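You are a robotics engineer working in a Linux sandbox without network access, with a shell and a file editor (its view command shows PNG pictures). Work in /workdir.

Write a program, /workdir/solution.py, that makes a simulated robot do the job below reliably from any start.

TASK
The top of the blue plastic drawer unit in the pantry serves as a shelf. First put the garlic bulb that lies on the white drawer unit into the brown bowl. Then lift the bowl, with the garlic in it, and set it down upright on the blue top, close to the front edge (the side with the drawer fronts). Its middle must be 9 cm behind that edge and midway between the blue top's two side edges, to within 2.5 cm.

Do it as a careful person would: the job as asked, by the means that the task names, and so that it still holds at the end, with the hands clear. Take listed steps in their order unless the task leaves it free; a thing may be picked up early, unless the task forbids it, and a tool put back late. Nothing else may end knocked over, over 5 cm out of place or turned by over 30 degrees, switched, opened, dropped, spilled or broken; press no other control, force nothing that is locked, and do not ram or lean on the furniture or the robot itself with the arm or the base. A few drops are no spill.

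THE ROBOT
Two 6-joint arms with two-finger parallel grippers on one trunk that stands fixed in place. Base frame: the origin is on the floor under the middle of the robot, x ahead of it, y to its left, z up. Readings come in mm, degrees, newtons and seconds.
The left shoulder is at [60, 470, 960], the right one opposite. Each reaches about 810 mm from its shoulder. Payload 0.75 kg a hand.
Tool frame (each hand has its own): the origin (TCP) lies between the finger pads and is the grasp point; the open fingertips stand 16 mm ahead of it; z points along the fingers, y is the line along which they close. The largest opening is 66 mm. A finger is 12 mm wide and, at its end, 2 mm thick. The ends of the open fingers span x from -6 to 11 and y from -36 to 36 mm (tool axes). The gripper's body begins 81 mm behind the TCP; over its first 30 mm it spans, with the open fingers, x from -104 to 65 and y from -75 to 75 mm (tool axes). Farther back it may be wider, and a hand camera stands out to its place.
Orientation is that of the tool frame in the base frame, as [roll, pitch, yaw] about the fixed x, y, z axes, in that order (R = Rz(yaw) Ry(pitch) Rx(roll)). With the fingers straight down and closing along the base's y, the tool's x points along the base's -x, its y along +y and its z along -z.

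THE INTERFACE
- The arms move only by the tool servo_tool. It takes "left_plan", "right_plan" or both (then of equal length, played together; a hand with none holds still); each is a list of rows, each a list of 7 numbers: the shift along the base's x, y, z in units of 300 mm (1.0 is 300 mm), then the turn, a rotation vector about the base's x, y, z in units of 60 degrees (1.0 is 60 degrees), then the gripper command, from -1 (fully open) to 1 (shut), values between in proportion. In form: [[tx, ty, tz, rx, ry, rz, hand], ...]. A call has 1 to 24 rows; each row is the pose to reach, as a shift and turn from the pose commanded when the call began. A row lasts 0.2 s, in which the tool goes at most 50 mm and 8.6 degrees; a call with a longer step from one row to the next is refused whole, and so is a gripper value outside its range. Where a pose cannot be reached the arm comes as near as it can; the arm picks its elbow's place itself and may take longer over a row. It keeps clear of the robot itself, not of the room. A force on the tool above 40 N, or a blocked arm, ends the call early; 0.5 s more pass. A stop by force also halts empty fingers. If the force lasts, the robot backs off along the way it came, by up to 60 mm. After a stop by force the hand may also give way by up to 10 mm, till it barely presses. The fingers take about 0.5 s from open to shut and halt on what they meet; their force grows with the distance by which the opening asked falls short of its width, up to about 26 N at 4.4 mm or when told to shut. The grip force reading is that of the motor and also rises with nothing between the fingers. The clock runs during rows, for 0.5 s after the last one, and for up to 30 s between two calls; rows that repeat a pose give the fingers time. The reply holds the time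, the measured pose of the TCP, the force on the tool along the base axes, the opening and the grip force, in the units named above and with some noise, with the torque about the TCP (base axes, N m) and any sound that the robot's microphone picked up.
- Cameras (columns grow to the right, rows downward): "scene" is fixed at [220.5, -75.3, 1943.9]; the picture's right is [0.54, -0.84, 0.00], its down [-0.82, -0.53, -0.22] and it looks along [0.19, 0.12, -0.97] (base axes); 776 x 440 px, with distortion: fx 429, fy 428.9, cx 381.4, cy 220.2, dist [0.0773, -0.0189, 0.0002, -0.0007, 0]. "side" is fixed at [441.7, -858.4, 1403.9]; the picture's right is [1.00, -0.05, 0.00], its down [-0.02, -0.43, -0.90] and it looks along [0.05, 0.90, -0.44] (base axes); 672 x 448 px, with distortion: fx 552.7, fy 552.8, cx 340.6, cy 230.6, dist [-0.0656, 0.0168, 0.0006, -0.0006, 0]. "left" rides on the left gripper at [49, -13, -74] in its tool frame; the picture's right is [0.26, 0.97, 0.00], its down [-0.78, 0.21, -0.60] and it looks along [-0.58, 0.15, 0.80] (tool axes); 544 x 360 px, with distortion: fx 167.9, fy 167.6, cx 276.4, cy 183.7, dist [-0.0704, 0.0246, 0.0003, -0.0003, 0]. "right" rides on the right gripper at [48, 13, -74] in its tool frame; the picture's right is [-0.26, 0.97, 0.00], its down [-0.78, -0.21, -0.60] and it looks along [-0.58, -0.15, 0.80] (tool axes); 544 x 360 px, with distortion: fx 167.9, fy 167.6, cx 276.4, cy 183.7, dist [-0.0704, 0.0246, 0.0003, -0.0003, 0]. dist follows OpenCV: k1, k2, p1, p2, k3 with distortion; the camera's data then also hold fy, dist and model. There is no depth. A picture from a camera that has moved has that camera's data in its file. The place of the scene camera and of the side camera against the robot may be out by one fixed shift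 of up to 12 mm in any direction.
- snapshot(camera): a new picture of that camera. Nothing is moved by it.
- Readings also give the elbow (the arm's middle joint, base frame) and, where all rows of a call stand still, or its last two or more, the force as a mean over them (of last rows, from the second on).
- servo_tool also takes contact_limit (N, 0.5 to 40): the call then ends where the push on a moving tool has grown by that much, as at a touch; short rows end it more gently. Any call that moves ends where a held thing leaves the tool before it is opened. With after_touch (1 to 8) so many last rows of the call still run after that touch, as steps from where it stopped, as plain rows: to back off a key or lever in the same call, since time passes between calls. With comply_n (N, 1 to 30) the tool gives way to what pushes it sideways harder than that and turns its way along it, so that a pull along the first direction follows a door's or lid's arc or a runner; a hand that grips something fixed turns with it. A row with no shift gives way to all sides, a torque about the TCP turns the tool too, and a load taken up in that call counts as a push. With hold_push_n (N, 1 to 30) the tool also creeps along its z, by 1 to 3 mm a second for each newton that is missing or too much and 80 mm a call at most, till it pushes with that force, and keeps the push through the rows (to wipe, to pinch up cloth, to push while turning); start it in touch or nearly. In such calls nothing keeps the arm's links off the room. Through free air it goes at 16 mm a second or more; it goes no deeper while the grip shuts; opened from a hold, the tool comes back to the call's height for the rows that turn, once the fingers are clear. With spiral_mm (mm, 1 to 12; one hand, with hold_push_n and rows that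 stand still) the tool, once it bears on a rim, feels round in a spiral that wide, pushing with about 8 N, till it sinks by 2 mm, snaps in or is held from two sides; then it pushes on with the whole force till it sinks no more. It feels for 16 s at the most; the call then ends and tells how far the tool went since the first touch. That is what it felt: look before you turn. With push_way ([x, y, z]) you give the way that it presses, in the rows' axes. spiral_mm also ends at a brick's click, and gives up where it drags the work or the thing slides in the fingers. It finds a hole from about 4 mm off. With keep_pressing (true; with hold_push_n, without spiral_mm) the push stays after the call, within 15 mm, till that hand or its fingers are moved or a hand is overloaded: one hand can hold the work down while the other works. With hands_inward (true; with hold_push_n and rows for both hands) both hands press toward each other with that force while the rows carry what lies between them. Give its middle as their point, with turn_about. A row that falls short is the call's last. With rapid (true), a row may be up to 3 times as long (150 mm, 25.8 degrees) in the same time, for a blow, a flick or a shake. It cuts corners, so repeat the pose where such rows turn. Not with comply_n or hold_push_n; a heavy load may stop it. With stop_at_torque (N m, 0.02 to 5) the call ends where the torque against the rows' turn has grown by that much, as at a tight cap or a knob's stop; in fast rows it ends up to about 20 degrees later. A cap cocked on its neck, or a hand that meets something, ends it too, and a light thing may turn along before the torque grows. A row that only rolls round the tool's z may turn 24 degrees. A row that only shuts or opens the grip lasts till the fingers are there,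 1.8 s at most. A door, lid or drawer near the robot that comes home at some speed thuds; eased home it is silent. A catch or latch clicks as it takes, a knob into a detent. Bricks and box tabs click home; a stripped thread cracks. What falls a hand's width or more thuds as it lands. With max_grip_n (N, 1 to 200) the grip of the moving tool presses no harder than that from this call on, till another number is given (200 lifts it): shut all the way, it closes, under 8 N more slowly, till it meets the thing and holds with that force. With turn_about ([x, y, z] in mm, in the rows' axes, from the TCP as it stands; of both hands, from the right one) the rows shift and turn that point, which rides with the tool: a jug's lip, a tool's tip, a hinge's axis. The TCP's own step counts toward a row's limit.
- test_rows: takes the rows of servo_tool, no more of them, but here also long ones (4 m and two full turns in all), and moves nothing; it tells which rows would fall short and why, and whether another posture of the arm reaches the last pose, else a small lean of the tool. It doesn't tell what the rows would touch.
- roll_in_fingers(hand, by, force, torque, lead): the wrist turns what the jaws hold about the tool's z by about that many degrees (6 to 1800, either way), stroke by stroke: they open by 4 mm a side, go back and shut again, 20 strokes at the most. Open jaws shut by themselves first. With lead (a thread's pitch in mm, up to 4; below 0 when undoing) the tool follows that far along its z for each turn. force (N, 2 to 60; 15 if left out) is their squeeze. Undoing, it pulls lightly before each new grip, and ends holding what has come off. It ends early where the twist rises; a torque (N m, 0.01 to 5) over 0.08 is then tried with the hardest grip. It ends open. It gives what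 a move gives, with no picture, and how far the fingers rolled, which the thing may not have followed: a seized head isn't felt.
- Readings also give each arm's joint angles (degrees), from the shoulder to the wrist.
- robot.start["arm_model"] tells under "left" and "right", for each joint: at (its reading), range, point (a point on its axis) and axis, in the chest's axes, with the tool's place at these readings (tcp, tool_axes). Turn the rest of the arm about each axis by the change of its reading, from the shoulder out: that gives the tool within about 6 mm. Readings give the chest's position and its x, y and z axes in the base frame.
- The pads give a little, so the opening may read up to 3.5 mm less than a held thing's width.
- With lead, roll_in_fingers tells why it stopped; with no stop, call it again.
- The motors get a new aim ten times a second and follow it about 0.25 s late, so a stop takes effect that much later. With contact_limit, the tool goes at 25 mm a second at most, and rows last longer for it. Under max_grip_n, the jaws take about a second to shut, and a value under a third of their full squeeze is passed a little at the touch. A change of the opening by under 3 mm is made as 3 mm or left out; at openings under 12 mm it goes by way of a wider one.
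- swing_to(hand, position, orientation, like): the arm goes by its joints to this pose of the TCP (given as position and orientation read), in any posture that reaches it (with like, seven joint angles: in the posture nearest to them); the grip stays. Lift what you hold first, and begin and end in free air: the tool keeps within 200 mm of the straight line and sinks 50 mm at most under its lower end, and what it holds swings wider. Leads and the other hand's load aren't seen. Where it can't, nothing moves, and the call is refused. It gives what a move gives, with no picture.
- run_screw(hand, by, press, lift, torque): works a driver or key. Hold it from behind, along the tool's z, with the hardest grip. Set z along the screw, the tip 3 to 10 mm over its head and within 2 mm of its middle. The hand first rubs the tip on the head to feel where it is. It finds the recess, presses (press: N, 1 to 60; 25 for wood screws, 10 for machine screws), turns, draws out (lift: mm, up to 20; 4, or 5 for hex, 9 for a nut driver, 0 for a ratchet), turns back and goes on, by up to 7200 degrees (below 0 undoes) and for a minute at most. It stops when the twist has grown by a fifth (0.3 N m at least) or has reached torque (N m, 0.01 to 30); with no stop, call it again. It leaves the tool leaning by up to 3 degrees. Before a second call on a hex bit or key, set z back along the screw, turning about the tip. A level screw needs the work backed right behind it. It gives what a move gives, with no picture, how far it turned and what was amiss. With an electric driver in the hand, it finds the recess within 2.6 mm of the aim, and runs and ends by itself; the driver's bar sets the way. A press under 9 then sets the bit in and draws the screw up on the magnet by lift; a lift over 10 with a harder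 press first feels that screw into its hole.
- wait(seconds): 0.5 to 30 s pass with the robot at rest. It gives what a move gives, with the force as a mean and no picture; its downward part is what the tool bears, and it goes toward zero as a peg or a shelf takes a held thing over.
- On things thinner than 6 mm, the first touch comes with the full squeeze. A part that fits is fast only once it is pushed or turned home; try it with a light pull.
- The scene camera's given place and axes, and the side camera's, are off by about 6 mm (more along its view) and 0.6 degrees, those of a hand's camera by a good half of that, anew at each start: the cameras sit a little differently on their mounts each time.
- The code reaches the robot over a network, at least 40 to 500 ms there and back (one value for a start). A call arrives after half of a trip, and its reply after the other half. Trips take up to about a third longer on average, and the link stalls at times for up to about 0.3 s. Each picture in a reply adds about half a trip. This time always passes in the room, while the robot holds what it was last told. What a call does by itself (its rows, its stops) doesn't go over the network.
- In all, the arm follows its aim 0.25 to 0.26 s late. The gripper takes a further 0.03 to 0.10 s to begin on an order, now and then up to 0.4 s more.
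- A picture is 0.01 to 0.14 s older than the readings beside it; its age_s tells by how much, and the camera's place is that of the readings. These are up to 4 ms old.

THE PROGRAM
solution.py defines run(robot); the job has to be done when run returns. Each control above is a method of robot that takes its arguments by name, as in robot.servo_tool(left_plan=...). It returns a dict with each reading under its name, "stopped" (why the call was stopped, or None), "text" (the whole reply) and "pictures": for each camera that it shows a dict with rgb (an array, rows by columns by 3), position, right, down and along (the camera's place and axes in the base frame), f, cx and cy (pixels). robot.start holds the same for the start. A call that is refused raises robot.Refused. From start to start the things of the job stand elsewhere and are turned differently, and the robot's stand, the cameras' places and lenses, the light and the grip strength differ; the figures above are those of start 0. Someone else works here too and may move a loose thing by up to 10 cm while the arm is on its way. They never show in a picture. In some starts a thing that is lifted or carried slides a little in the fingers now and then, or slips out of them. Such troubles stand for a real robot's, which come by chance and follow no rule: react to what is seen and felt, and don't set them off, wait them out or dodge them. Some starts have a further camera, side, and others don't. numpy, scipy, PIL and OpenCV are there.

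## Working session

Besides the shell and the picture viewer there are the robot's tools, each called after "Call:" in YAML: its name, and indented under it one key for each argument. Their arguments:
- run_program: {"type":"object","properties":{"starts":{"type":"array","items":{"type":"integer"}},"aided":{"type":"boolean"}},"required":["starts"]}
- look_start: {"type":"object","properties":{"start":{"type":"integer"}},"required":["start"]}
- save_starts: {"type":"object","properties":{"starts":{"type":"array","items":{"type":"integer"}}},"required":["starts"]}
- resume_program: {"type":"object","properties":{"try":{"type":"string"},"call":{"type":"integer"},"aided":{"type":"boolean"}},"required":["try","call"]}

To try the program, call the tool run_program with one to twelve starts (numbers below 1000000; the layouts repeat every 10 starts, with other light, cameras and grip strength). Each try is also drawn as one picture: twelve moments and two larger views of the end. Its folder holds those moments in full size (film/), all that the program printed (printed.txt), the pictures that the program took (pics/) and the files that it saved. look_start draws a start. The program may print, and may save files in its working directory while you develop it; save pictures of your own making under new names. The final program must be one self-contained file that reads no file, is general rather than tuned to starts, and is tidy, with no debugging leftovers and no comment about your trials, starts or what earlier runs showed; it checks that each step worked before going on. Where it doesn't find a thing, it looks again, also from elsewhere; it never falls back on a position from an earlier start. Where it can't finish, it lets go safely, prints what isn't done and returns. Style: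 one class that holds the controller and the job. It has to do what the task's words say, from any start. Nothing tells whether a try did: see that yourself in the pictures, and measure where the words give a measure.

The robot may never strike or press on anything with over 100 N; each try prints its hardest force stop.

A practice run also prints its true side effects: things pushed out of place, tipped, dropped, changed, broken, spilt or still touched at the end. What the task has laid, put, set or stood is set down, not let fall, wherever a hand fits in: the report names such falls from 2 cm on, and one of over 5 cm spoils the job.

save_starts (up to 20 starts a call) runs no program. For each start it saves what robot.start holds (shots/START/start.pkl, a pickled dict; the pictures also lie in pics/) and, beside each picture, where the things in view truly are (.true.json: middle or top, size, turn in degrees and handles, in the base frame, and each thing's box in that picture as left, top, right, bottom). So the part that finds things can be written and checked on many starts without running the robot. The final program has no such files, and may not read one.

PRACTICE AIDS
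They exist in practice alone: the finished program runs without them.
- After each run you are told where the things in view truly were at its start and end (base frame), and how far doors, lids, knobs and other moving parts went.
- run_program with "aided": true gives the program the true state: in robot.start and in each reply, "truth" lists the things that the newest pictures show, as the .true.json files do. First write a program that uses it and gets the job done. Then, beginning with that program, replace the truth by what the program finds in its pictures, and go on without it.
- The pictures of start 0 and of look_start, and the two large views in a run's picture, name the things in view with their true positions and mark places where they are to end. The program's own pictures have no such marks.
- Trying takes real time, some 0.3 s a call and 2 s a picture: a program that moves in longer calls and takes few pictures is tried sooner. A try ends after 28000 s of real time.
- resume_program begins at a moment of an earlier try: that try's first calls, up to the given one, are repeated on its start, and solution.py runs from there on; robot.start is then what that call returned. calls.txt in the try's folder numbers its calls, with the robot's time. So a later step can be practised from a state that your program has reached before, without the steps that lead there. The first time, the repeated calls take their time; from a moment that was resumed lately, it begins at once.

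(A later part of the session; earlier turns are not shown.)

Call:
run_program:
  starts: [2000,2001,2002,2003,2004,2005,2006,2007,2008,2009,2011,2019]

```text
start 2000: the program ran to its end; ended at 105 s after 61 calls; force stops 0; side effects: none; picture: runs/018_start2000/film.png
truly, at the start (base frame, mm): garlic bulb middle [602.0, 263.0, 898.0], turned 59.0 degrees; dessert bowl middle [436.0, 281.0, 907.0], turned 178.0 degrees; party drawers top top [495.0, -120.0, 880.0], turned -90.0 degrees; top drawer tower drawer middle [487.0, 300.0, 729.0], slid to -0.0 (shut 0.0, open 304.0); milk powder tin middle [566.0, 375.0, 725.0], turned 94.0 degrees; milk powder tin middle [417.0, 224.0, 725.0], turned 106.0 degrees
truly, at the end (base frame, mm): garlic bulb middle [366.0, -119.0, 904.0], turned 8.0 degrees; dessert bowl middle [387.0, -118.0, 907.0], turned 137.0 degrees; party drawers top top [495.0, -120.0, 880.0], turned -90.0 degrees
truly, parts that move: top drawer tower drawer slides from 0 (shut) to 304 (open) mm: -0 at the start, -0 to -0 on the way, -0 at the end; top party drawers party drawer slides from 0 (shut) to 304 (open) mm: 0 at the start, 0 to 0 on the way, 0 at the end; second drawer tower drawer slides from 0 (shut) to 304 (open) mm: 0 at the start, 0 to 0 on the way, 0 at the end; second party drawers party drawer slides from 0 (shut) to 304 (open) mm: 0 at the start, 0 to 0 on the way, 0 at the end
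Done: the bowl stands 3 mm from its place, with the garlic in it.

start 2001: the program ran to its end; ended at 106 s after 61 calls; force stops 0; side effects: none; picture: runs/018_start2001/film.png
truly, at the start (base frame, mm): garlic bulb middle [672.0, 250.0, 898.0], turned 56.0 degrees; dessert bowl middle [504.0, 188.0, 907.0], turned 23.0 degrees; party drawers top top [545.0, -120.0, 880.0], turned -90.0 degrees; milk powder tin middle [467.0, 224.0, 725.0], turned 106.0 degrees; top drawer tower drawer middle [537.0, 300.0, 729.0], slid to -0.0 (shut 0.0, open 304.0); top party drawers party drawer middle [537.0, -120.0, 729.0], slid to 0.0 (shut 0.0, open 304.0)
truly, at the end (base frame, mm): garlic bulb middle [425.0, -114.0, 902.0], turned 87.0 degrees; dessert bowl middle [441.0, -121.0, 907.0], turned 0.0 degrees; party drawers top top [545.0, -120.0, 880.0], turned -90.0 degrees
truly, parts that move: top drawer tower drawer slides from 0 (shut) to 304 (open) mm: -0 at the start, -0 to -0 on the way, -0 at the end; top party drawers party drawer slides from 0 (shut) to 304 (open) mm: 0 at the start, 0 to 0 on the way, 0 at the end; second drawer tower drawer slides from 0 (shut) to 304 (open) mm: 0 at the start, 0 to 0 on the way, 0 at the end; second party drawers party drawer slides from 0 (shut) to 304 (open) mm: 0 at the start, 0 to 0 on the way, 0 at the end
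Done: the bowl stands 1 mm from its place, with the garlic in it.

start 2002: the program ran to its end; ended at 127 s after 63 calls; force stops 0; side effects: none; picture: runs/018_start2002/film.png
truly, at the start (base frame, mm): garlic bulb middle [521.0, 219.0, 898.0], turned -132.0 degrees; dessert bowl middle [405.0, 261.0, 907.0], turned -89.0 degrees; party drawers top top [495.0, -120.0, 880.0], turned -90.0 degrees; top drawer tower drawer middle [487.0, 300.0, 729.0], slid to -0.0 (shut 0.0, open 304.0); milk powder tin middle [566.0, 375.0, 725.0], turned 94.0 degrees; milk powder tin middle [567.0, 226.0, 725.0], turned 172.0 degrees; pantry window lever middle [650.0, -685.0, 1327.0], turned to 25.0 degrees (shut 0.0, open 60.0)
truly, at the end (base frame, mm): garlic bulb middle [399.0, -109.0, 904.0], turned -139.0 degrees; dessert bowl middle [387.0, -124.0, 907.0], turned -111.0 degrees; party drawers top top [495.0, -120.0, 880.0], turned -90.0 degrees
truly, parts that move: top drawer tower drawer slides from 0 (shut) to 304 (open) mm: -0 at the start, -0 to -0 on the way, -0 at the end; pantry window lever turns from 0 (shut) to 60 (open) degrees: 25 at the start, 25 to 25 on the way, 25 at the end; top party drawers party drawer slides from 0 (shut) to 304 (open) mm: 0 at the start, 0 to 0 on the way, 0 at the end; second drawer tower drawer slides from 0 (shut) to 304 (open) mm: 0 at the start, 0 to 0 on the way, 0 at the end; second party drawers party drawer slides from 0 (shut) to 304 (open) mm: 0 at the start, 0 to 0 on the way, 0 at the end
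Done: the bowl stands 4 mm from its place, with the garlic in it.

start 2003: the program ran to its end; ended at 107 s after 62 calls; force stops 0; side effects: none; picture: runs/018_start2003/film.png
truly, at the start (base frame, mm): garlic bulb middle [647.0, 134.0, 898.0], turned -55.0 degrees; dessert bowl middle [416.0, 210.0, 907.0], turned 10.0 degrees; party drawers top top [495.0, -120.0, 880.0], turned -90.0 degrees; milk powder tin middle [417.0, 224.0, 725.0], turned 106.0 degrees; top drawer tower drawer middle [487.0, 300.0, 729.0], slid to -0.0 (shut 0.0, open 304.0); top party drawers party drawer middle [487.0, -120.0, 729.0], slid to 0.0 (shut 0.0, open 304.0)
truly, at the end (base frame, mm): garlic bulb middle [373.0, -114.0, 902.0], turned -69.0 degrees; dessert bowl middle [388.0, -120.0, 907.0], turned -16.0 degrees; party drawers top top [495.0, -120.0, 880.0], turned -90.0 degrees
truly, parts that move: top drawer tower drawer slides from 0 (shut) to 304 (open) mm: -0 at the start, -0 to -0 on the way, -0 at the end; top party drawers party drawer slides from 0 (shut) to 304 (open) mm: 0 at the start, 0 to 0 on the way, 0 at the end; second drawer tower drawer slides from 0 (shut) to 304 (open) mm: 0 at the start, 0 to 0 on the way, 0 at the end; second party drawers party drawer slides from 0 (shut) to 304 (open) mm: 0 at the start, 0 to 0 on the way, 0 at the end
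Done: the bowl stands 1 mm from its place, with the garlic in it.

start 2004: the program ran to its end; ended at 108 s after 62 calls; force stops 0; side effects: none; picture: runs/018_start2004/film.png
truly, at the start (base frame, mm): garlic bulb middle [585.0, 205.0, 898.0], turned -135.0 degrees; dessert bowl middle [423.0, 259.0, 907.0], turned 71.0 degrees; party drawers top top [495.0, -120.0, 880.0], turned -90.0 degrees
truly, at the end (base frame, mm): garlic bulb middle [381.0, -115.0, 902.0], turned -166.0 degrees; dessert bowl middle [388.0, -122.0, 907.0], turned 43.0 degrees; party drawers top top [495.0, -120.0, 880.0], turned -90.0 degrees
truly, parts that move: top drawer tower drawer slides from 0 (shut) to 304 (open) mm: -0 at the start, -0 to -0 on the way, -0 at the end; top party drawers party drawer slides from 0 (shut) to 304 (open) mm: 0 at the start, 0 to 0 on the way, 0 at the end; second drawer tower drawer slides from 0 (shut) to 304 (open) mm: 0 at the start, 0 to 0 on the way, 0 at the end; second party drawers party drawer slides from 0 (shut) to 304 (open) mm: 0 at the start, 0 to 0 on the way, 0 at the end
Done: the bowl stands 3 mm from its place, with the garlic in it.

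start 2005: the program ran to its end; ended at 91 s after 61 calls; force stops 0; side effects: none; picture: runs/018_start2005/film.png
truly, at the start (base frame, mm): garlic bulb middle [591.0, 320.0, 898.0], turned 90.0 degrees; dessert bowl middle [441.0, 311.0, 907.0], turned 161.0 degrees; party drawers top top [495.0, -70.0, 880.0], turned -90.0 degrees
truly, at the end (base frame, mm): garlic bulb middle [394.0, -72.0, 904.0], turned 39.0 degrees; dessert bowl middle [388.0, -70.0, 907.0], turned 137.0 degrees; party drawers top top [495.0, -70.0, 880.0], turned -90.0 degrees
truly, parts that move: top drawer tower drawer slides from 0 (shut) to 304 (open) mm: -0 at the start, -0 to -0 on the way, -0 at the end; second drawer tower drawer slides from 0 (shut) to 304 (open) mm: 0 at the start, 0 to 0 on the way, 0 at the end; top party drawers party drawer slides from 0 (shut) to 304 (open) mm: 0 at the start, 0 to 0 on the way, 0 at the end; second party drawers party drawer slides from 0 (shut) to 304 (open) mm: 0 at the start, 0 to 0 on the way, 0 at the end
Done: the bowl stands 1 mm from its place, with the garlic in it.

start 2006: the program ran to its end; ended at 109 s after 63 calls; force stops 0; side effects: none; picture: runs/018_start2006/film.png
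truly, at the start (base frame, mm): garlic bulb middle [700.0, 313.0, 898.0], turned -114.0 degrees; dessert bowl middle [452.0, 290.0, 907.0], turned 22.0 degrees; party drawers top top [545.0, -70.0, 880.0], turned -90.0 degrees; milk powder tin middle [467.0, 274.0, 725.0], turned 106.0 degrees; top drawer tower drawer middle [537.0, 350.0, 729.0], slid to -0.0 (shut 0.0, open 304.0); top party drawers party drawer middle [537.0, -70.0, 729.0], slid to 0.0 (shut 0.0, open 304.0)
truly, at the end (base frame, mm): garlic bulb middle [431.0, -69.0, 902.0], turned -145.0 degrees; dessert bowl middle [438.0, -70.0, 907.0], turned -10.0 degrees; party drawers top top [545.0, -70.0, 880.0], turned -90.0 degrees
truly, parts that move: top drawer tower drawer slides from 0 (shut) to 304 (open) mm: -0 at the start, -0 to -0 on the way, -0 at the end; top party drawers party drawer slides from 0 (shut) to 304 (open) mm: 0 at the start, 0 to 0 on the way, 0 at the end; second drawer tower drawer slides from 0 (shut) to 304 (open) mm: 0 at the start, 0 to 0 on the way, 0 at the end; second party drawers party drawer slides from 0 (shut) to 304 (open) mm: 0 at the start, 0 to 0 on the way, 0 at the end
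Done: the bowl stands 1 mm from its place, with the garlic in it.

start 2007: the program ran to its end; ended at 90 s after 60 calls; force stops 0; side effects: none; picture: runs/018_start2007/film.png
truly, at the start (base frame, mm): garlic bulb middle [604.0, 133.0, 898.0], turned 150.0 degrees; dessert bowl middle [427.0, 249.0, 907.0], turned 88.0 degrees; party drawers top top [495.0, -120.0, 880.0], turned -90.0 degrees; milk powder tin middle [417.0, 224.0, 725.0], turned 106.0 degrees; top drawer tower drawer middle [487.0, 300.0, 729.0], slid to -0.0 (shut 0.0, open 304.0)
truly, at the end (base frame, mm): garlic bulb middle [376.0, -116.0, 902.0], turned 152.0 degrees; dessert bowl middle [385.0, -120.0, 907.0], turned 60.0 degrees; party drawers top top [495.0, -120.0, 880.0], turned -90.0 degrees
truly, parts that move: top drawer tower drawer slides from 0 (shut) to 304 (open) mm: -0 at the start, -0 to -0 on the way, -0 at the end; top party drawers party drawer slides from 0 (shut) to 304 (open) mm: 0 at the start, 0 to 0 on the way, 0 at the end; second drawer tower drawer slides from 0 (shut) to 304 (open) mm: 0 at the start, 0 to 0 on the way, 0 at the end; second party drawers party drawer slides from 0 (shut) to 304 (open) mm: 0 at the start, 0 to 0 on the way, 0 at the end
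Done: the bowl stands 4 mm from its place, with the garlic in it.

start 2008: the program ran to its end; ended at 148 s after 91 calls; force stops 0; side effects: none; picture: runs/018_start2008/film.png
truly, at the start (base frame, mm): garlic bulb middle [660.0, 191.0, 898.0], turned -159.0 degrees; dessert bowl middle [403.0, 265.0, 907.0], turned -109.0 degrees; party drawers top top [495.0, -70.0, 880.0], turned -90.0 degrees; milk powder tin middle [417.0, 274.0, 725.0], turned 106.0 degrees; top drawer tower drawer middle [487.0, 350.0, 729.0], slid to -0.0 (shut 0.0, open 304.0); top party drawers party drawer middle [487.0, -70.0, 729.0], slid to 0.0 (shut 0.0, open 304.0); milk powder tin middle [566.0, 425.0, 725.0], turned 94.0 degrees
truly, at the end (base frame, mm): garlic bulb middle [387.0, -93.0, 903.0], turned 157.0 degrees; dessert bowl middle [391.0, -71.0, 907.0], turned -124.0 degrees; party drawers top top [495.0, -70.0, 880.0], turned -90.0 degrees
truly, parts that move: top drawer tower drawer slides from 0 (shut) to 304 (open) mm: -0 at the start, -0 to -0 on the way, -0 at the end; top party drawers party drawer slides from 0 (shut) to 304 (open) mm: 0 at the start, 0 to 0 on the way, 0 at the end; second drawer tower drawer slides from 0 (shut) to 304 (open) mm: 0 at the start, 0 to 0 on the way, 0 at the end; second party drawers party drawer slides from 0 (shut) to 304 (open) mm: 0 at the start, 0 to 0 on the way, 0 at the end
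Done: the bowl stands 1 mm from its place, with the garlic in it.

start 2009: the program ran to its end; ended at 96 s after 64 calls; force stops 0; side effects: none; picture: runs/018_start2009/film.png
truly, at the start (base frame, mm): garlic bulb middle [573.0, 178.0, 898.0], turned 127.0 degrees; dessert bowl middle [436.0, 165.0, 907.0], turned -22.0 degrees; party drawers top top [545.0, -120.0, 880.0], turned -90.0 degrees; milk powder tin middle [467.0, 224.0, 725.0], turned 106.0 degrees; top drawer tower drawer middle [537.0, 300.0, 729.0], slid to -0.0 (shut 0.0, open 304.0); top party drawers party drawer middle [537.0, -120.0, 729.0], slid to 0.0 (shut 0.0, open 304.0)
truly, at the end (base frame, mm): garlic bulb middle [436.0, -123.0, 902.0], turned 130.0 degrees; dessert bowl middle [435.0, -120.0, 907.0], turned -43.0 degrees; party drawers top top [545.0, -120.0, 880.0], turned -90.0 degrees
truly, parts that move: top drawer tower drawer slides from 0 (shut) to 304 (open) mm: -0 at the start, -0 to -0 on the way, -0 at the end; top party drawers party drawer slides from 0 (shut) to 304 (open) mm: 0 at the start, 0 to 0 on the way, 0 at the end; second drawer tower drawer slides from 0 (shut) to 304 (open) mm: 0 at the start, 0 to 0 on the way, 0 at the end; second party drawers party drawer slides from 0 (shut) to 304 (open) mm: 0 at the start, 0 to 0 on the way, 0 at the end
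Done: the bowl stands 4 mm from its place, with the garlic in it.

start 2011: the program ran to its end; ended at 164 s after 93 calls; force stops 0; side effects: none; picture: runs/018_start2011/film.png
truly, at the start (base frame, mm): garlic bulb middle [672.0, 250.0, 898.0], turned 56.0 degrees; dessert bowl middle [504.0, 188.0, 907.0], turned 23.0 degrees; party drawers top top [545.0, -120.0, 880.0], turned -90.0 degrees; milk powder tin middle [467.0, 224.0, 725.0], turned 106.0 degrees; top drawer tower drawer middle [537.0, 300.0, 729.0], slid to -0.0 (shut 0.0, open 304.0); top party drawers party drawer middle [537.0, -120.0, 729.0], slid to 0.0 (shut 0.0, open 304.0)
truly, at the end (base frame, mm): garlic bulb middle [436.0, -143.0, 904.0], turned 40.0 degrees; dessert bowl middle [436.0, -118.0, 907.0], turned -9.0 degrees; party drawers top top [545.0, -120.0, 880.0], turned -90.0 degrees
truly, parts that move: top drawer tower drawer slides from 0 (shut) to 304 (open) mm: -0 at the start, -0 to -0 on the way, -0 at the end; top party drawers party drawer slides from 0 (shut) to 304 (open) mm: 0 at the start, 0 to 0 on the way, 0 at the end; second drawer tower drawer slides from 0 (shut) to 304 (open) mm: 0 at the start, 0 to 0 on the way, 0 at the end; second party drawers party drawer slides from 0 (shut) to 304 (open) mm: 0 at the start, 0 to 0 on the way, 0 at the end
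Trying again: the bowl has moved.
The bowl leaves no room to grip the garlic: moving it aside.
Done: the bowl stands 4 mm from its place, with the garlic in it.

start 2019: the program ran to its end; ended at 102 s after 61 calls; force stops 0; side effects: none; picture: runs/018_start2019/film.png
truly, at the start (base frame, mm): garlic bulb middle [573.0, 178.0, 898.0], turned 127.0 degrees; dessert bowl middle [436.0, 165.0, 907.0], turned -22.0 degrees; party drawers top top [545.0, -120.0, 880.0], turned -90.0 degrees; milk powder tin middle [467.0, 224.0, 725.0], turned 106.0 degrees; top drawer tower drawer middle [537.0, 300.0, 729.0], slid to -0.0 (shut 0.0, open 304.0); top party drawers party drawer middle [537.0, -120.0, 729.0], slid to 0.0 (shut 0.0, open 304.0)
truly, at the end (base frame, mm): garlic bulb middle [436.0, -120.0, 902.0], turned 134.0 degrees; dessert bowl middle [436.0, -121.0, 907.0], turned -42.0 degrees; party drawers top top [545.0, -120.0, 880.0], turned -90.0 degrees
truly, parts that move: top drawer tower drawer slides from 0 (shut) to 304 (open) mm: -0 at the start, -0 to -0 on the way, -0 at the end; top party drawers party drawer slides from 0 (shut) to 304 (open) mm: 0 at the start, 0 to 0 on the way, 0 at the end; second drawer tower drawer slides from 0 (shut) to 304 (open) mm: 0 at the start, 0 to 0 on the way, 0 at the end; second party drawers party drawer slides from 0 (shut) to 304 (open) mm: 0 at the start, 0 to 0 on the way, 0 at the end
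Done: the bowl stands 2 mm from its place, with the garlic in it.
```

View /workdir/runs/018_start2008/film.png

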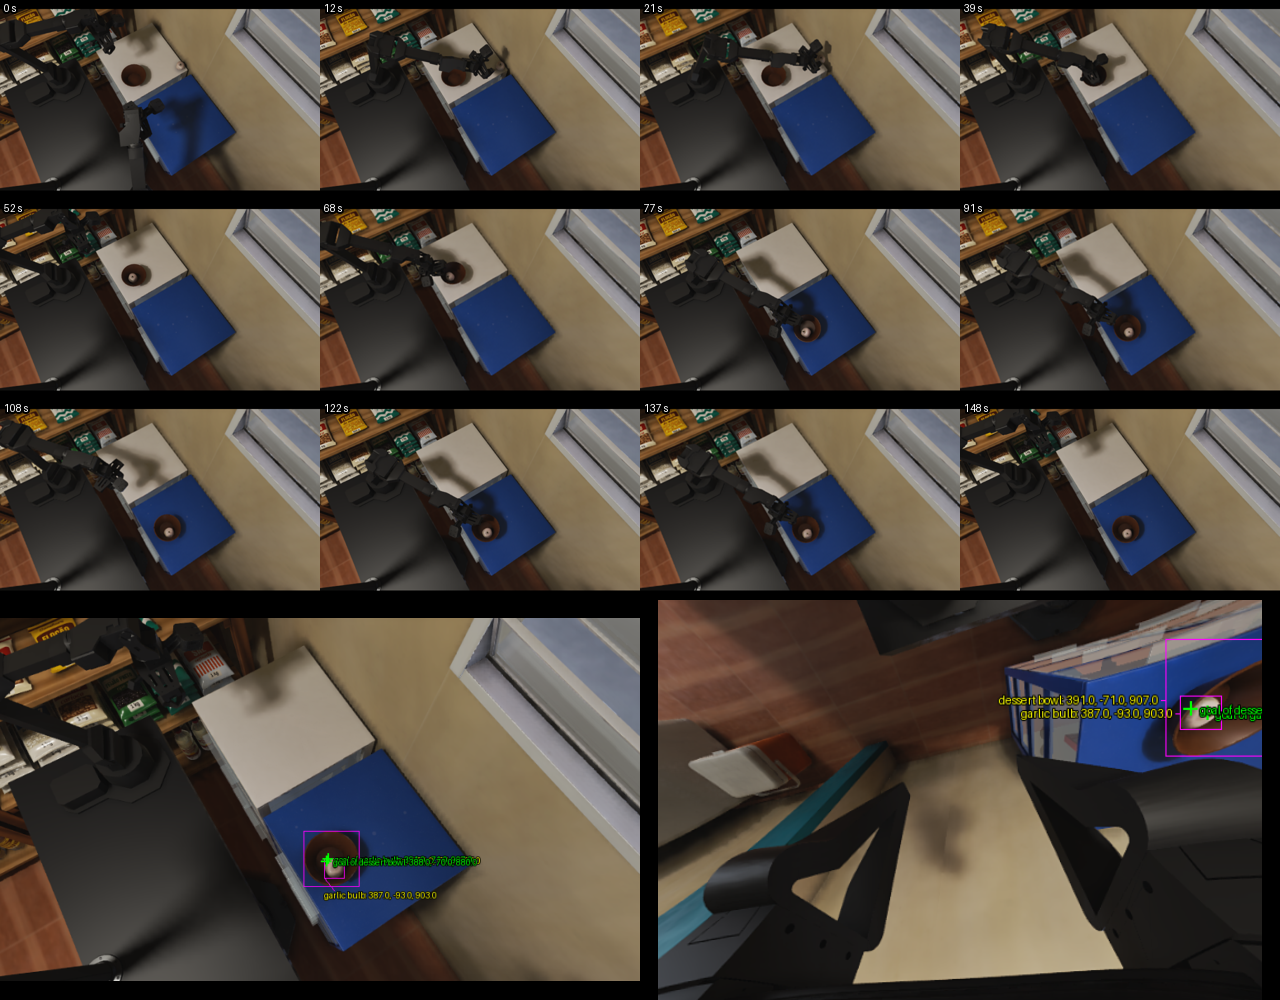

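View /workdir/runs/018_start2011/film.png

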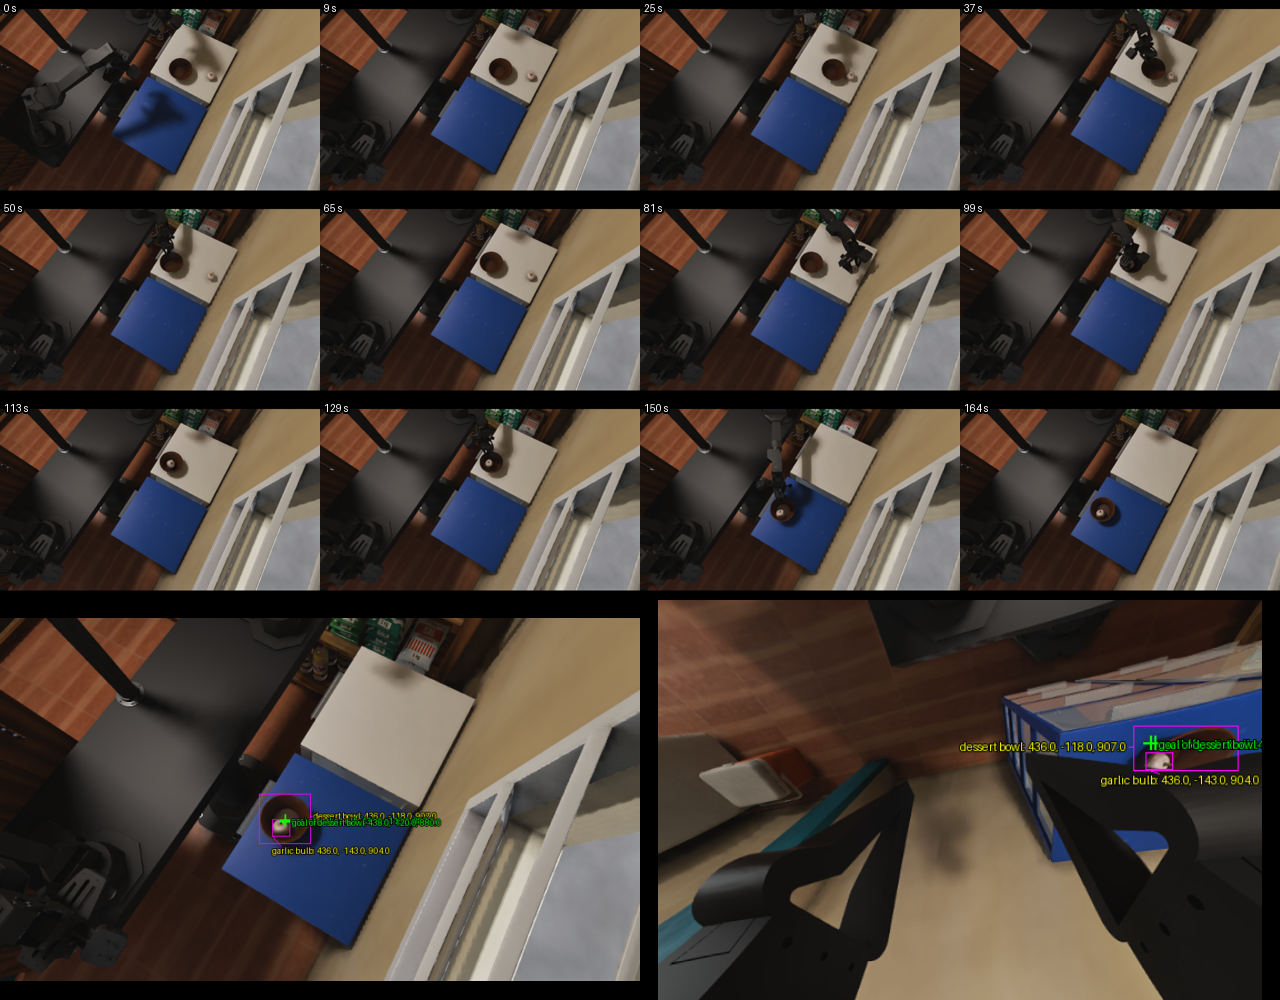

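```bash
cd /workdir; ls runs/018_start2008 runs/018_start2008/pics | tr '\n' ' ' | cut -c1-1500; echo; sed -n '46,70p' runs/018_start2008/calls.txt | cut -c1-130
```

```text
runs/018_start2008: calls.txt film film.png pics printed.txt solution.py  runs/018_start2008/pics: 000_left.json 000_left.png 000_right.json 000_right.png 000_scene.json 000_scene.png 000_side.json 000_side.png 003_scene.json 003_scene.png 005_left.json 005_left.png 007_scene.json 007_scene.png 009_left.json 009_left.png 010_scene.json 010_scene.png 012_left.json 012_left.png 013_scene.json 013_scene.png 024_left.json 024_left.png 041_scene.json 041_scene.png 046_left.json 046_left.png 049_left.json 049_left.png 059_scene.json 059_scene.png 061_scene.json 061_scene.png 077_scene.json 077_scene.png 082_left.json 082_left.png 085_left.json 085_left.png 092_scene.json 092_scene.png 110_scene.json 110_scene.png 

46 72.7 s servo_tool
47 74.9 s servo_tool
48 77.1 s servo_tool
49 77.2 s snapshot
50 78.7 s servo_tool
51 78.8 s snapshot
52 80.3 s servo_tool
53 81.8 s servo_tool
54 83.2 s servo_tool
55 84.6 s servo_tool
56 86.0 s servo_tool
57 86.8 s servo_tool
58 89.1 s servo_tool
59 91.3 s servo_tool
60 92.7 s servo_tool
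61 94.1 s servo_tool
62 98.1 s servo_tool
63 102.1 s servo_tool
64 102.2 s snapshot
65 103.8 s servo_tool
66 107.8 s servo_tool
67 111.8 s servo_tool
68 111.8 s snapshot
69 113.7 s servo_tool
70 113.8 s snapshot
```

Call:
run_program:
  starts: [31410,27181,16182,57723,14144,17325,69316,22367,30108,86029,40404,90908]

```text
start 31410: the program ran to its end; ended at 105 s after 63 calls; force stops 0; side effects: none; picture: runs/019_start31410/film.png
truly, at the start (base frame, mm): garlic bulb middle [602.0, 263.0, 898.0], turned 59.0 degrees; dessert bowl middle [436.0, 281.0, 907.0], turned 178.0 degrees; party drawers top top [495.0, -120.0, 880.0], turned -90.0 degrees; pantry window lever middle [650.0, -685.0, 1327.0], turned to 25.0 degrees (shut 0.0, open 60.0)
truly, at the end (base frame, mm): garlic bulb middle [383.0, -115.0, 902.0], turned 0.0 degrees; dessert bowl middle [386.0, -117.0, 907.0], turned 142.0 degrees; party drawers top top [495.0, -120.0, 880.0], turned -90.0 degrees
truly, parts that move: pantry window lever turns from 0 (shut) to 60 (open) degrees: 25 at the start, 25 to 25 on the way, 25 at the end; top drawer tower drawer slides from 0 (shut) to 304 (open) mm: -0 at the start, -0 to -0 on the way, -0 at the end; top party drawers party drawer slides from 0 (shut) to 304 (open) mm: 0 at the start, 0 to 0 on the way, 0 at the end; second drawer tower drawer slides from 0 (shut) to 304 (open) mm: 0 at the start, 0 to 0 on the way, 0 at the end; second party drawers party drawer slides from 0 (shut) to 304 (open) mm: 0 at the start, 0 to 0 on the way, 0 at the end
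Done: the bowl stands 4 mm from its place, with the garlic in it.

start 27181: the program ran to its end; ended at 12 s after 10 calls; force stops 0; side effects: none; picture: runs/019_start27181/film.png
truly, at the start (base frame, mm): garlic bulb middle [672.0, 250.0, 898.0], turned 56.0 degrees; dessert bowl middle [504.0, 188.0, 907.0], turned 23.0 degrees; party drawers top top [545.0, -120.0, 880.0], turned -90.0 degrees; milk powder tin middle [467.0, 224.0, 725.0], turned 106.0 degrees; top party drawers party drawer middle [537.0, -120.0, 729.0], slid to 0.0 (shut 0.0, open 304.0)
truly, at the end (base frame, mm): garlic bulb middle [672.0, 250.0, 898.0], turned 56.0 degrees; dessert bowl middle [504.0, 188.0, 907.0], turned 23.0 degrees; party drawers top top [545.0, -120.0, 880.0], turned -90.0 degrees
truly, parts that move: top party drawers party drawer slides from 0 (shut) to 304 (open) mm: 0 at the start, 0 to 0 on the way, 0 at the end
Giving up: the blue top was not found.
Not done: the garlic is not in the bowl, and the bowl is not on the blue top.

start 16182: the program ran to its end; ended at 93 s after 62 calls; force stops 0; side effects: none; picture: runs/019_start16182/film.png
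truly, at the start (base frame, mm): garlic bulb middle [521.0, 219.0, 898.0], turned -132.0 degrees; dessert bowl middle [405.0, 261.0, 907.0], turned -89.0 degrees; party drawers top top [495.0, -120.0, 880.0], turned -90.0 degrees; top drawer tower drawer middle [487.0, 300.0, 729.0], slid to -0.0 (shut 0.0, open 304.0); milk powder tin middle [417.0, 224.0, 725.0], turned 106.0 degrees; milk powder tin middle [567.0, 226.0, 725.0], turned 172.0 degrees
truly, at the end (base frame, mm): garlic bulb middle [395.0, -104.0, 904.0], turned -134.0 degrees; dessert bowl middle [390.0, -122.0, 907.0], turned -106.0 degrees; party drawers top top [495.0, -120.0, 880.0], turned -90.0 degrees
truly, parts that move: top drawer tower drawer slides from 0 (shut) to 304 (open) mm: -0 at the start, -0 to -0 on the way, -0 at the end; top party drawers party drawer slides from 0 (shut) to 304 (open) mm: 0 at the start, 0 to 0 on the way, 0 at the end; second drawer tower drawer slides from 0 (shut) to 304 (open) mm: 0 at the start, 0 to 0 on the way, 0 at the end; second party drawers party drawer slides from 0 (shut) to 304 (open) mm: 0 at the start, 0 to 0 on the way, 0 at the end
Done: the bowl stands 2 mm from its place, with the garlic in it.

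start 57723: the program ran to its end; ended at 114 s after 63 calls; force stops 0; side effects: none; picture: runs/019_start57723/film.png
truly, at the start (base frame, mm): garlic bulb middle [647.0, 134.0, 898.0], turned -55.0 degrees; dessert bowl middle [416.0, 210.0, 907.0], turned 10.0 degrees; party drawers top top [495.0, -120.0, 880.0], turned -90.0 degrees; milk powder tin middle [417.0, 224.0, 725.0], turned 106.0 degrees; top party drawers party drawer middle [487.0, -120.0, 729.0], slid to 0.0 (shut 0.0, open 304.0); top drawer tower drawer middle [487.0, 300.0, 729.0], slid to -0.0 (shut 0.0, open 304.0)
truly, at the end (base frame, mm): garlic bulb middle [372.0, -131.0, 904.0], turned -78.0 degrees; dessert bowl middle [391.0, -124.0, 907.0], turned -16.0 degrees; party drawers top top [495.0, -120.0, 880.0], turned -90.0 degrees
truly, parts that move: top party drawers party drawer slides from 0 (shut) to 304 (open) mm: 0 at the start, 0 to 0 on the way, 0 at the end; top drawer tower drawer slides from 0 (shut) to 304 (open) mm: -0 at the start, -0 to -0 on the way, -0 at the end; second drawer tower drawer slides from 0 (shut) to 304 (open) mm: 0 at the start, 0 to 0 on the way, 0 at the end; second party drawers party drawer slides from 0 (shut) to 304 (open) mm: 0 at the start, 0 to 0 on the way, 0 at the end
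Done: the bowl stands 4 mm from its place, with the garlic in it.

start 14144: the program ran to its end; ended at 101 s after 63 calls; force stops 0; side effects: none; picture: runs/019_start14144/film.png
truly, at the start (base frame, mm): garlic bulb middle [585.0, 205.0, 898.0], turned -135.0 degrees; dessert bowl middle [423.0, 259.0, 907.0], turned 71.0 degrees; party drawers top top [495.0, -120.0, 880.0], turned -90.0 degrees; top party drawers party drawer middle [487.0, -120.0, 729.0], slid to 0.0 (shut 0.0, open 304.0); top drawer tower drawer middle [487.0, 300.0, 729.0], slid to -0.0 (shut 0.0, open 304.0); milk powder tin middle [417.0, 224.0, 725.0], turned 106.0 degrees
truly, at the end (base frame, mm): garlic bulb middle [378.0, -115.0, 902.0], turned -167.0 degrees; dessert bowl middle [384.0, -120.0, 907.0], turned 44.0 degrees; party drawers top top [495.0, -120.0, 880.0], turned -90.0 degrees
truly, parts that move: top party drawers party drawer slides from 0 (shut) to 304 (open) mm: 0 at the start, 0 to 0 on the way, 0 at the end; top drawer tower drawer slides from 0 (shut) to 304 (open) mm: -0 at the start, -0 to -0 on the way, -0 at the end; second drawer tower drawer slides from 0 (shut) to 304 (open) mm: 0 at the start, 0 to 0 on the way, 0 at the end; second party drawers party drawer slides from 0 (shut) to 304 (open) mm: 0 at the start, 0 to 0 on the way, 0 at the end
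Done: the bowl stands 3 mm from its place, with the garlic in it.

start 17325: the program ran to its end; ended at 106 s after 62 calls; force stops 0; side effects: none; picture: runs/019_start17325/film.png
truly, at the start (base frame, mm): garlic bulb middle [591.0, 320.0, 898.0], turned 90.0 degrees; dessert bowl middle [441.0, 311.0, 907.0], turned 161.0 degrees; party drawers top top [495.0, -70.0, 880.0], turned -90.0 degrees; milk powder tin middle [417.0, 274.0, 725.0], turned 106.0 degrees; pantry window lever middle [650.0, -635.0, 1327.0], turned to 25.0 degrees (shut 0.0, open 60.0); top drawer tower drawer middle [487.0, 350.0, 729.0], slid to -0.0 (shut 0.0, open 304.0)
truly, at the end (base frame, mm): garlic bulb middle [384.0, -65.0, 902.0], turned 103.0 degrees; dessert bowl middle [387.0, -70.0, 907.0], turned 133.0 degrees; party drawers top top [495.0, -70.0, 880.0], turned -90.0 degrees; pantry window lever middle [650.0, -635.0, 1327.0], turned to 25.0 degrees (shut 0.0, open 60.0)
truly, parts that move: pantry window lever turns from 0 (shut) to 60 (open) degrees: 25 at the start, 25 to 25 on the way, 25 at the end; top drawer tower drawer slides from 0 (shut) to 304 (open) mm: -0 at the start, -0 to -0 on the way, -0 at the end; second drawer tower drawer slides from 0 (shut) to 304 (open) mm: 0 at the start, 0 to 0 on the way, 0 at the end; top party drawers party drawer slides from 0 (shut) to 304 (open) mm: 0 at the start, 0 to 0 on the way, 0 at the end; second party drawers party drawer slides from 0 (shut) to 304 (open) mm: 0 at the start, 0 to 0 on the way, 0 at the end
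Done: the bowl stands 0 mm from its place, with the garlic in it.

start 69316: the program ran to its end; ended at 107 s after 64 calls; force stops 0; side effects: none; picture: runs/019_start69316/film.png
truly, at the start (base frame, mm): garlic bulb middle [700.0, 313.0, 898.0], turned -114.0 degrees; dessert bowl middle [452.0, 290.0, 907.0], turned 22.0 degrees; party drawers top top [545.0, -70.0, 880.0], turned -90.0 degrees; milk powder tin middle [467.0, 274.0, 725.0], turned 106.0 degrees; top party drawers party drawer middle [537.0, -70.0, 729.0], slid to 0.0 (shut 0.0, open 304.0)
truly, at the end (base frame, mm): garlic bulb middle [432.0, -64.0, 902.0], turned -144.0 degrees; dessert bowl middle [440.0, -68.0, 907.0], turned -11.0 degrees; party drawers top top [545.0, -70.0, 880.0], turned -90.0 degrees
truly, parts that move: top party drawers party drawer slides from 0 (shut) to 304 (open) mm: 0 at the start, 0 to 0 on the way, 0 at the end; top drawer tower drawer slides from 0 (shut) to 304 (open) mm: -0 at the start, -0 to -0 on the way, -0 at the end; second drawer tower drawer slides from 0 (shut) to 304 (open) mm: 0 at the start, 0 to 0 on the way, 0 at the end; second party drawers party drawer slides from 0 (shut) to 304 (open) mm: 0 at the start, 0 to 0 on the way, 0 at the end
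Done: the bowl stands 2 mm from its place, with the garlic in it.

start 22367: the program ran to its end; ended at 126 s after 62 calls; force stops 0; side effects: none; picture: runs/019_start22367/film.png
truly, at the start (base frame, mm): garlic bulb middle [604.0, 133.0, 898.0], turned 150.0 degrees; dessert bowl middle [427.0, 249.0, 907.0], turned 88.0 degrees; party drawers top top [495.0, -120.0, 880.0], turned -90.0 degrees; top drawer tower drawer middle [487.0, 300.0, 729.0], slid to -0.0 (shut 0.0, open 304.0); milk powder tin middle [417.0, 224.0, 725.0], turned 106.0 degrees; milk powder tin middle [566.0, 375.0, 725.0], turned 94.0 degrees; top party drawers party drawer middle [487.0, -120.0, 729.0], slid to 0.0 (shut 0.0, open 304.0); milk powder tin middle [567.0, 226.0, 725.0], turned 172.0 degrees
truly, at the end (base frame, mm): garlic bulb middle [379.0, -107.0, 902.0], turned 152.0 degrees; dessert bowl middle [386.0, -117.0, 907.0], turned 61.0 degrees; party drawers top top [495.0, -120.0, 880.0], turned -90.0 degrees
truly, parts that move: top drawer tower drawer slides from 0 (shut) to 304 (open) mm: -0 at the start, -0 to -0 on the way, -0 at the end; top party drawers party drawer slides from 0 (shut) to 304 (open) mm: 0 at the start, 0 to 0 on the way, 0 at the end; second drawer tower drawer slides from 0 (shut) to 304 (open) mm: 0 at the start, 0 to 0 on the way, 0 at the end; second party drawers party drawer slides from 0 (shut) to 304 (open) mm: 0 at the start, 0 to 0 on the way, 0 at the end
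Done: the bowl stands 5 mm from its place, with the garlic in it.

start 30108: the program ran to its end; ended at 115 s after 62 calls; force stops 0; side effects: none; picture: runs/019_start30108/film.png
truly, at the start (base frame, mm): garlic bulb middle [660.0, 191.0, 898.0], turned -159.0 degrees; dessert bowl middle [403.0, 265.0, 907.0], turned -109.0 degrees; party drawers top top [495.0, -70.0, 880.0], turned -90.0 degrees; top party drawers party drawer middle [487.0, -70.0, 729.0], slid to 0.0 (shut 0.0, open 304.0); milk powder tin middle [417.0, 274.0, 725.0], turned 106.0 degrees; top drawer tower drawer middle [487.0, 350.0, 729.0], slid to -0.0 (shut 0.0, open 304.0); jelly powder box middle [491.0, -171.0, 708.0], turned -96.0 degrees
truly, at the end (base frame, mm): garlic bulb middle [379.0, -64.0, 902.0], turned 175.0 degrees; dessert bowl middle [390.0, -72.0, 907.0], turned -135.0 degrees; party drawers top top [495.0, -70.0, 880.0], turned -90.0 degrees; pantry window lever middle [650.0, -635.0, 1327.0], turned to 25.0 degrees (shut 0.0, open 60.0)
truly, parts that move: top party drawers party drawer slides from 0 (shut) to 304 (open) mm: 0 at the start, 0 to 0 on the way, 0 at the end; top drawer tower drawer slides from 0 (shut) to 304 (open) mm: -0 at the start, -0 to -0 on the way, -0 at the end; pantry window lever turns from 0 (shut) to 60 (open) degrees: 25 at the start, 25 to 25 on the way, 25 at the end; second drawer tower drawer slides from 0 (shut) to 304 (open) mm: 0 at the start, 0 to 0 on the way, 0 at the end; second party drawers party drawer slides from 0 (shut) to 304 (open) mm: 0 at the start, 0 to 0 on the way, 0 at the end
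Done: the bowl stands 3 mm from its place, with the garlic in it.

start 86029: the program ran to its end; ended at 102 s after 62 calls; force stops 0; side effects: none; picture: runs/019_start86029/film.png
truly, at the start (base frame, mm): garlic bulb middle [573.0, 178.0, 898.0], turned 127.0 degrees; dessert bowl middle [436.0, 165.0, 907.0], turned -22.0 degrees; party drawers top top [545.0, -120.0, 880.0], turned -90.0 degrees; milk powder tin middle [467.0, 224.0, 725.0], turned 106.0 degrees; top drawer tower drawer middle [537.0, 300.0, 729.0], slid to -0.0 (shut 0.0, open 304.0); top party drawers party drawer middle [537.0, -120.0, 729.0], slid to 0.0 (shut 0.0, open 304.0)
truly, at the end (base frame, mm): garlic bulb middle [427.0, -115.0, 902.0], turned -168.0 degrees; dessert bowl middle [438.0, -117.0, 907.0], turned -42.0 degrees; party drawers top top [545.0, -120.0, 880.0], turned -90.0 degrees
truly, parts that move: top drawer tower drawer slides from 0 (shut) to 304 (open) mm: -0 at the start, -0 to -0 on the way, -0 at the end; top party drawers party drawer slides from 0 (shut) to 304 (open) mm: 0 at the start, 0 to 0 on the way, 0 at the end; second drawer tower drawer slides from 0 (shut) to 304 (open) mm: 0 at the start, 0 to 0 on the way, 0 at the end; second party drawers party drawer slides from 0 (shut) to 304 (open) mm: 0 at the start, 0 to 0 on the way, 0 at the end
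Done: the bowl stands 3 mm from its place, with the garlic in it.

start 40404: the program ran to its end; ended at 113 s after 62 calls; force stops 0; side effects: none; picture: runs/019_start40404/film.png
truly, at the start (base frame, mm): garlic bulb middle [585.0, 205.0, 898.0], turned -135.0 degrees; dessert bowl middle [423.0, 259.0, 907.0], turned 71.0 degrees; party drawers top top [495.0, -120.0, 880.0], turned -90.0 degrees; milk powder tin middle [417.0, 224.0, 725.0], turned 106.0 degrees; top drawer tower drawer middle [487.0, 300.0, 729.0], slid to -0.0 (shut 0.0, open 304.0); milk powder tin middle [567.0, 226.0, 725.0], turned 172.0 degrees
truly, at the end (base frame, mm): garlic bulb middle [382.0, -114.0, 902.0], turned -164.0 degrees; dessert bowl middle [388.0, -120.0, 907.0], turned 44.0 degrees; party drawers top top [495.0, -120.0, 880.0], turned -90.0 degrees
truly, parts that move: top drawer tower drawer slides from 0 (shut) to 304 (open) mm: -0 at the start, -0 to -0 on the way, -0 at the end; top party drawers party drawer slides from 0 (shut) to 304 (open) mm: 0 at the start, 0 to 0 on the way, 0 at the end; second drawer tower drawer slides from 0 (shut) to 304 (open) mm: 0 at the start, 0 to 0 on the way, 0 at the end; second party drawers party drawer slides from 0 (shut) to 304 (open) mm: 0 at the start, 0 to 0 on the way, 0 at the end
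Done: the bowl stands 2 mm from its place, with the garlic in it.

start 90908: the program ran to its end; ended at 109 s after 62 calls; force stops 0; side effects: none; picture: runs/019_start90908/film.png
truly, at the start (base frame, mm): garlic bulb middle [660.0, 191.0, 898.0], turned -159.0 degrees; dessert bowl middle [403.0, 265.0, 907.0], turned -109.0 degrees; party drawers top top [495.0, -70.0, 880.0], turned -90.0 degrees; top drawer tower drawer middle [487.0, 350.0, 729.0], slid to -0.0 (shut 0.0, open 304.0); milk powder tin middle [417.0, 274.0, 725.0], turned 106.0 degrees; top party drawers party drawer middle [487.0, -70.0, 729.0], slid to 0.0 (shut 0.0, open 304.0); jelly powder box middle [491.0, -170.0, 708.0], turned -96.0 degrees
truly, at the end (base frame, mm): garlic bulb middle [379.0, -63.0, 902.0], turned 171.0 degrees; dessert bowl middle [390.0, -69.0, 907.0], turned -133.0 degrees; party drawers top top [495.0, -70.0, 880.0], turned -90.0 degrees
truly, parts that move: top drawer tower drawer slides from 0 (shut) to 304 (open) mm: -0 at the start, -0 to -0 on the way, -0 at the end; top party drawers party drawer slides from 0 (shut) to 304 (open) mm: 0 at the start, 0 to 0 on the way, 0 at the end; second drawer tower drawer slides from 0 (shut) to 304 (open) mm: 0 at the start, 0 to 0 on the way, 0 at the end; second party drawers party drawer slides from 0 (shut) to 304 (open) mm: 0 at the start, 0 to 0 on the way, 0 at the end
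Done: the bowl stands 1 mm from its place, with the garlic in it.
```

```bash
cd /workdir; ls runs/019_start27181/pics; cat runs/019_start27181/pics/003_scene.json | cut -c1-600
```

```text
000_left.json
000_left.png
000_right.json
000_right.png
000_scene.json
000_scene.png
000_side.json
000_side.png
004_scene.json
004_scene.png
007_scene.json
007_scene.png
010_scene.json
010_scene.pngcat: runs/019_start27181/pics/003_scene.json: No such file or directory
```

View /workdir/runs/019_start27181/pics/003_scene.png

```text
The path /workdir/runs/019_start27181/pics/003_scene.png does not exist. Please provide a valid path.
```

View /workdir/runs/019_start27181/pics/004_scene.png

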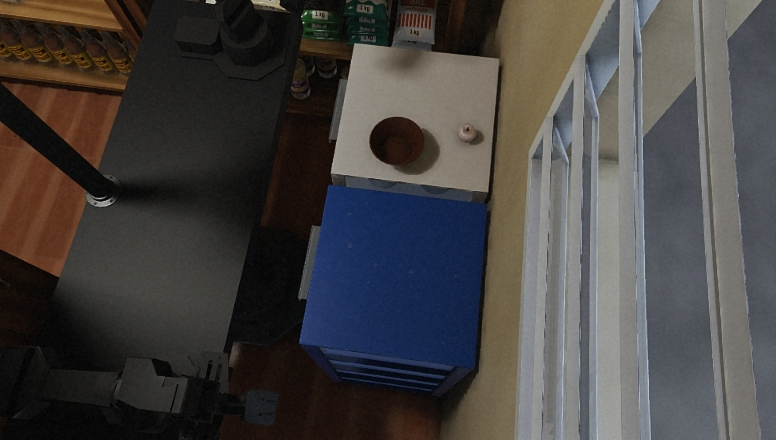

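```bash
cd /workdir; tr -d ' \n' < runs/019_start27181/pics/004_scene.json | cut -c1-600; echo; cat dev/common.py
```

```text
{"position":[565.2,-476.4,2178.1],"right":[0.9919,0.1269,0.0],"down":[0.1186,-0.9269,-0.3561],"along":[-0.0452,0.3533,-0.9344],"f":579.6,"cx":381.4,"cy":220.2,"fy":579.3,"dist":[0.0773,-0.0189,0.0002,-0.0007,0],"model":"radial","age_s":0.049}

import pickle, json, numpy as np, cv2, glob, os
from PIL import Image
def load(s):
    d=pickle.load(open(f'/workdir/shots/{s}/start.pkl','rb'))
    T={}
    for f in glob.glob(f'/workdir/shots/{s}/pics/*.true.json'):
        for th in json.load(open(f))['things']: T.setdefault(th['name'],th)
    return d,T
def loadpic(path):
    p=json.load(open(path[:-4]+'.json')); p['rgb']=np.array(Image.open(path).convert('RGB')); return p
def project(p,X):
    R=np.array([p['right'],p['down'],p['along']]); c=(np.asarray(X,float)-np.array(p['position']))@R.T
    x=c[...,0]/c[...,2]; y=c[...,1]/c[...,2]; k1,k2,p1,p2,k3=p['dist']; r2=x*x+y*y
    g=1+k1*r2+k2*r2**2+k3*r2**3
    return np.stack([p['f']*(x*g+2*p1*x*y+p2*(r2+2*x*x))+p['cx'],p['fy']*(y*g+p1*(r2+2*y*y)+2*p2*x*y)+p['cy']],-1)
def plan(p,z,x0=200,x1=850,y0=-400,y1=650,res=1.5):
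    xs=np.arange(x1,x0,-res); ys=np.arange(y1,y0,-res)
    X=np.stack(list(np.meshgrid(xs,ys,indexing='ij'))+[np.full((len(xs),len(ys)),z)],-1)
    uv=project(p,X).astype(np.float32)
    return cv2.remap(p['rgb'],uv[...,0],uv[...,1],cv2.INTER_LINEAR),xs,ys
def montage(ims,cols,path):
    h=max(i.shape[0] for i in ims); w=max(i.shape[1] for i in ims); rows=-(-len(ims)//cols)
    M=np.zeros((rows*(h+2),cols*(w+2),3),np.uint8)
    for k,i in enumerate(ims):
        if i.ndim==2: i=np.dstack([i]*3)
        M[(k//cols)*(h+2):(k//cols)*(h+2)+i.shape[0],(k%cols)*(w+2):(k%cols)*(w+2)+i.shape[1]]=i
    Image.fromarray(M).save(path)
```

```bash
cd /workdir; ls; ls dev; wc -l dev/core.py; diff dev/core.py solution.py && echo same
```

```text
__pycache__
dev
pics
runs
shots
solution.py
start0
summ.py
aided1.py
build.sh
chk.py
common.py
core.py
core_v1.py
core_v2.py
debug.py
f1.py
f2.py
f3.py
fr.py
fr2.py
g1.py
hy.py
m1.py
m2.py
p1.py
p2.py
t1.py
t1b.py
t2.py
t3.py
t4.py
t5.py
t6.py
t7.py
v1.py
v2.py
vis.py
vlog.py
735 dev/core.py
same
```

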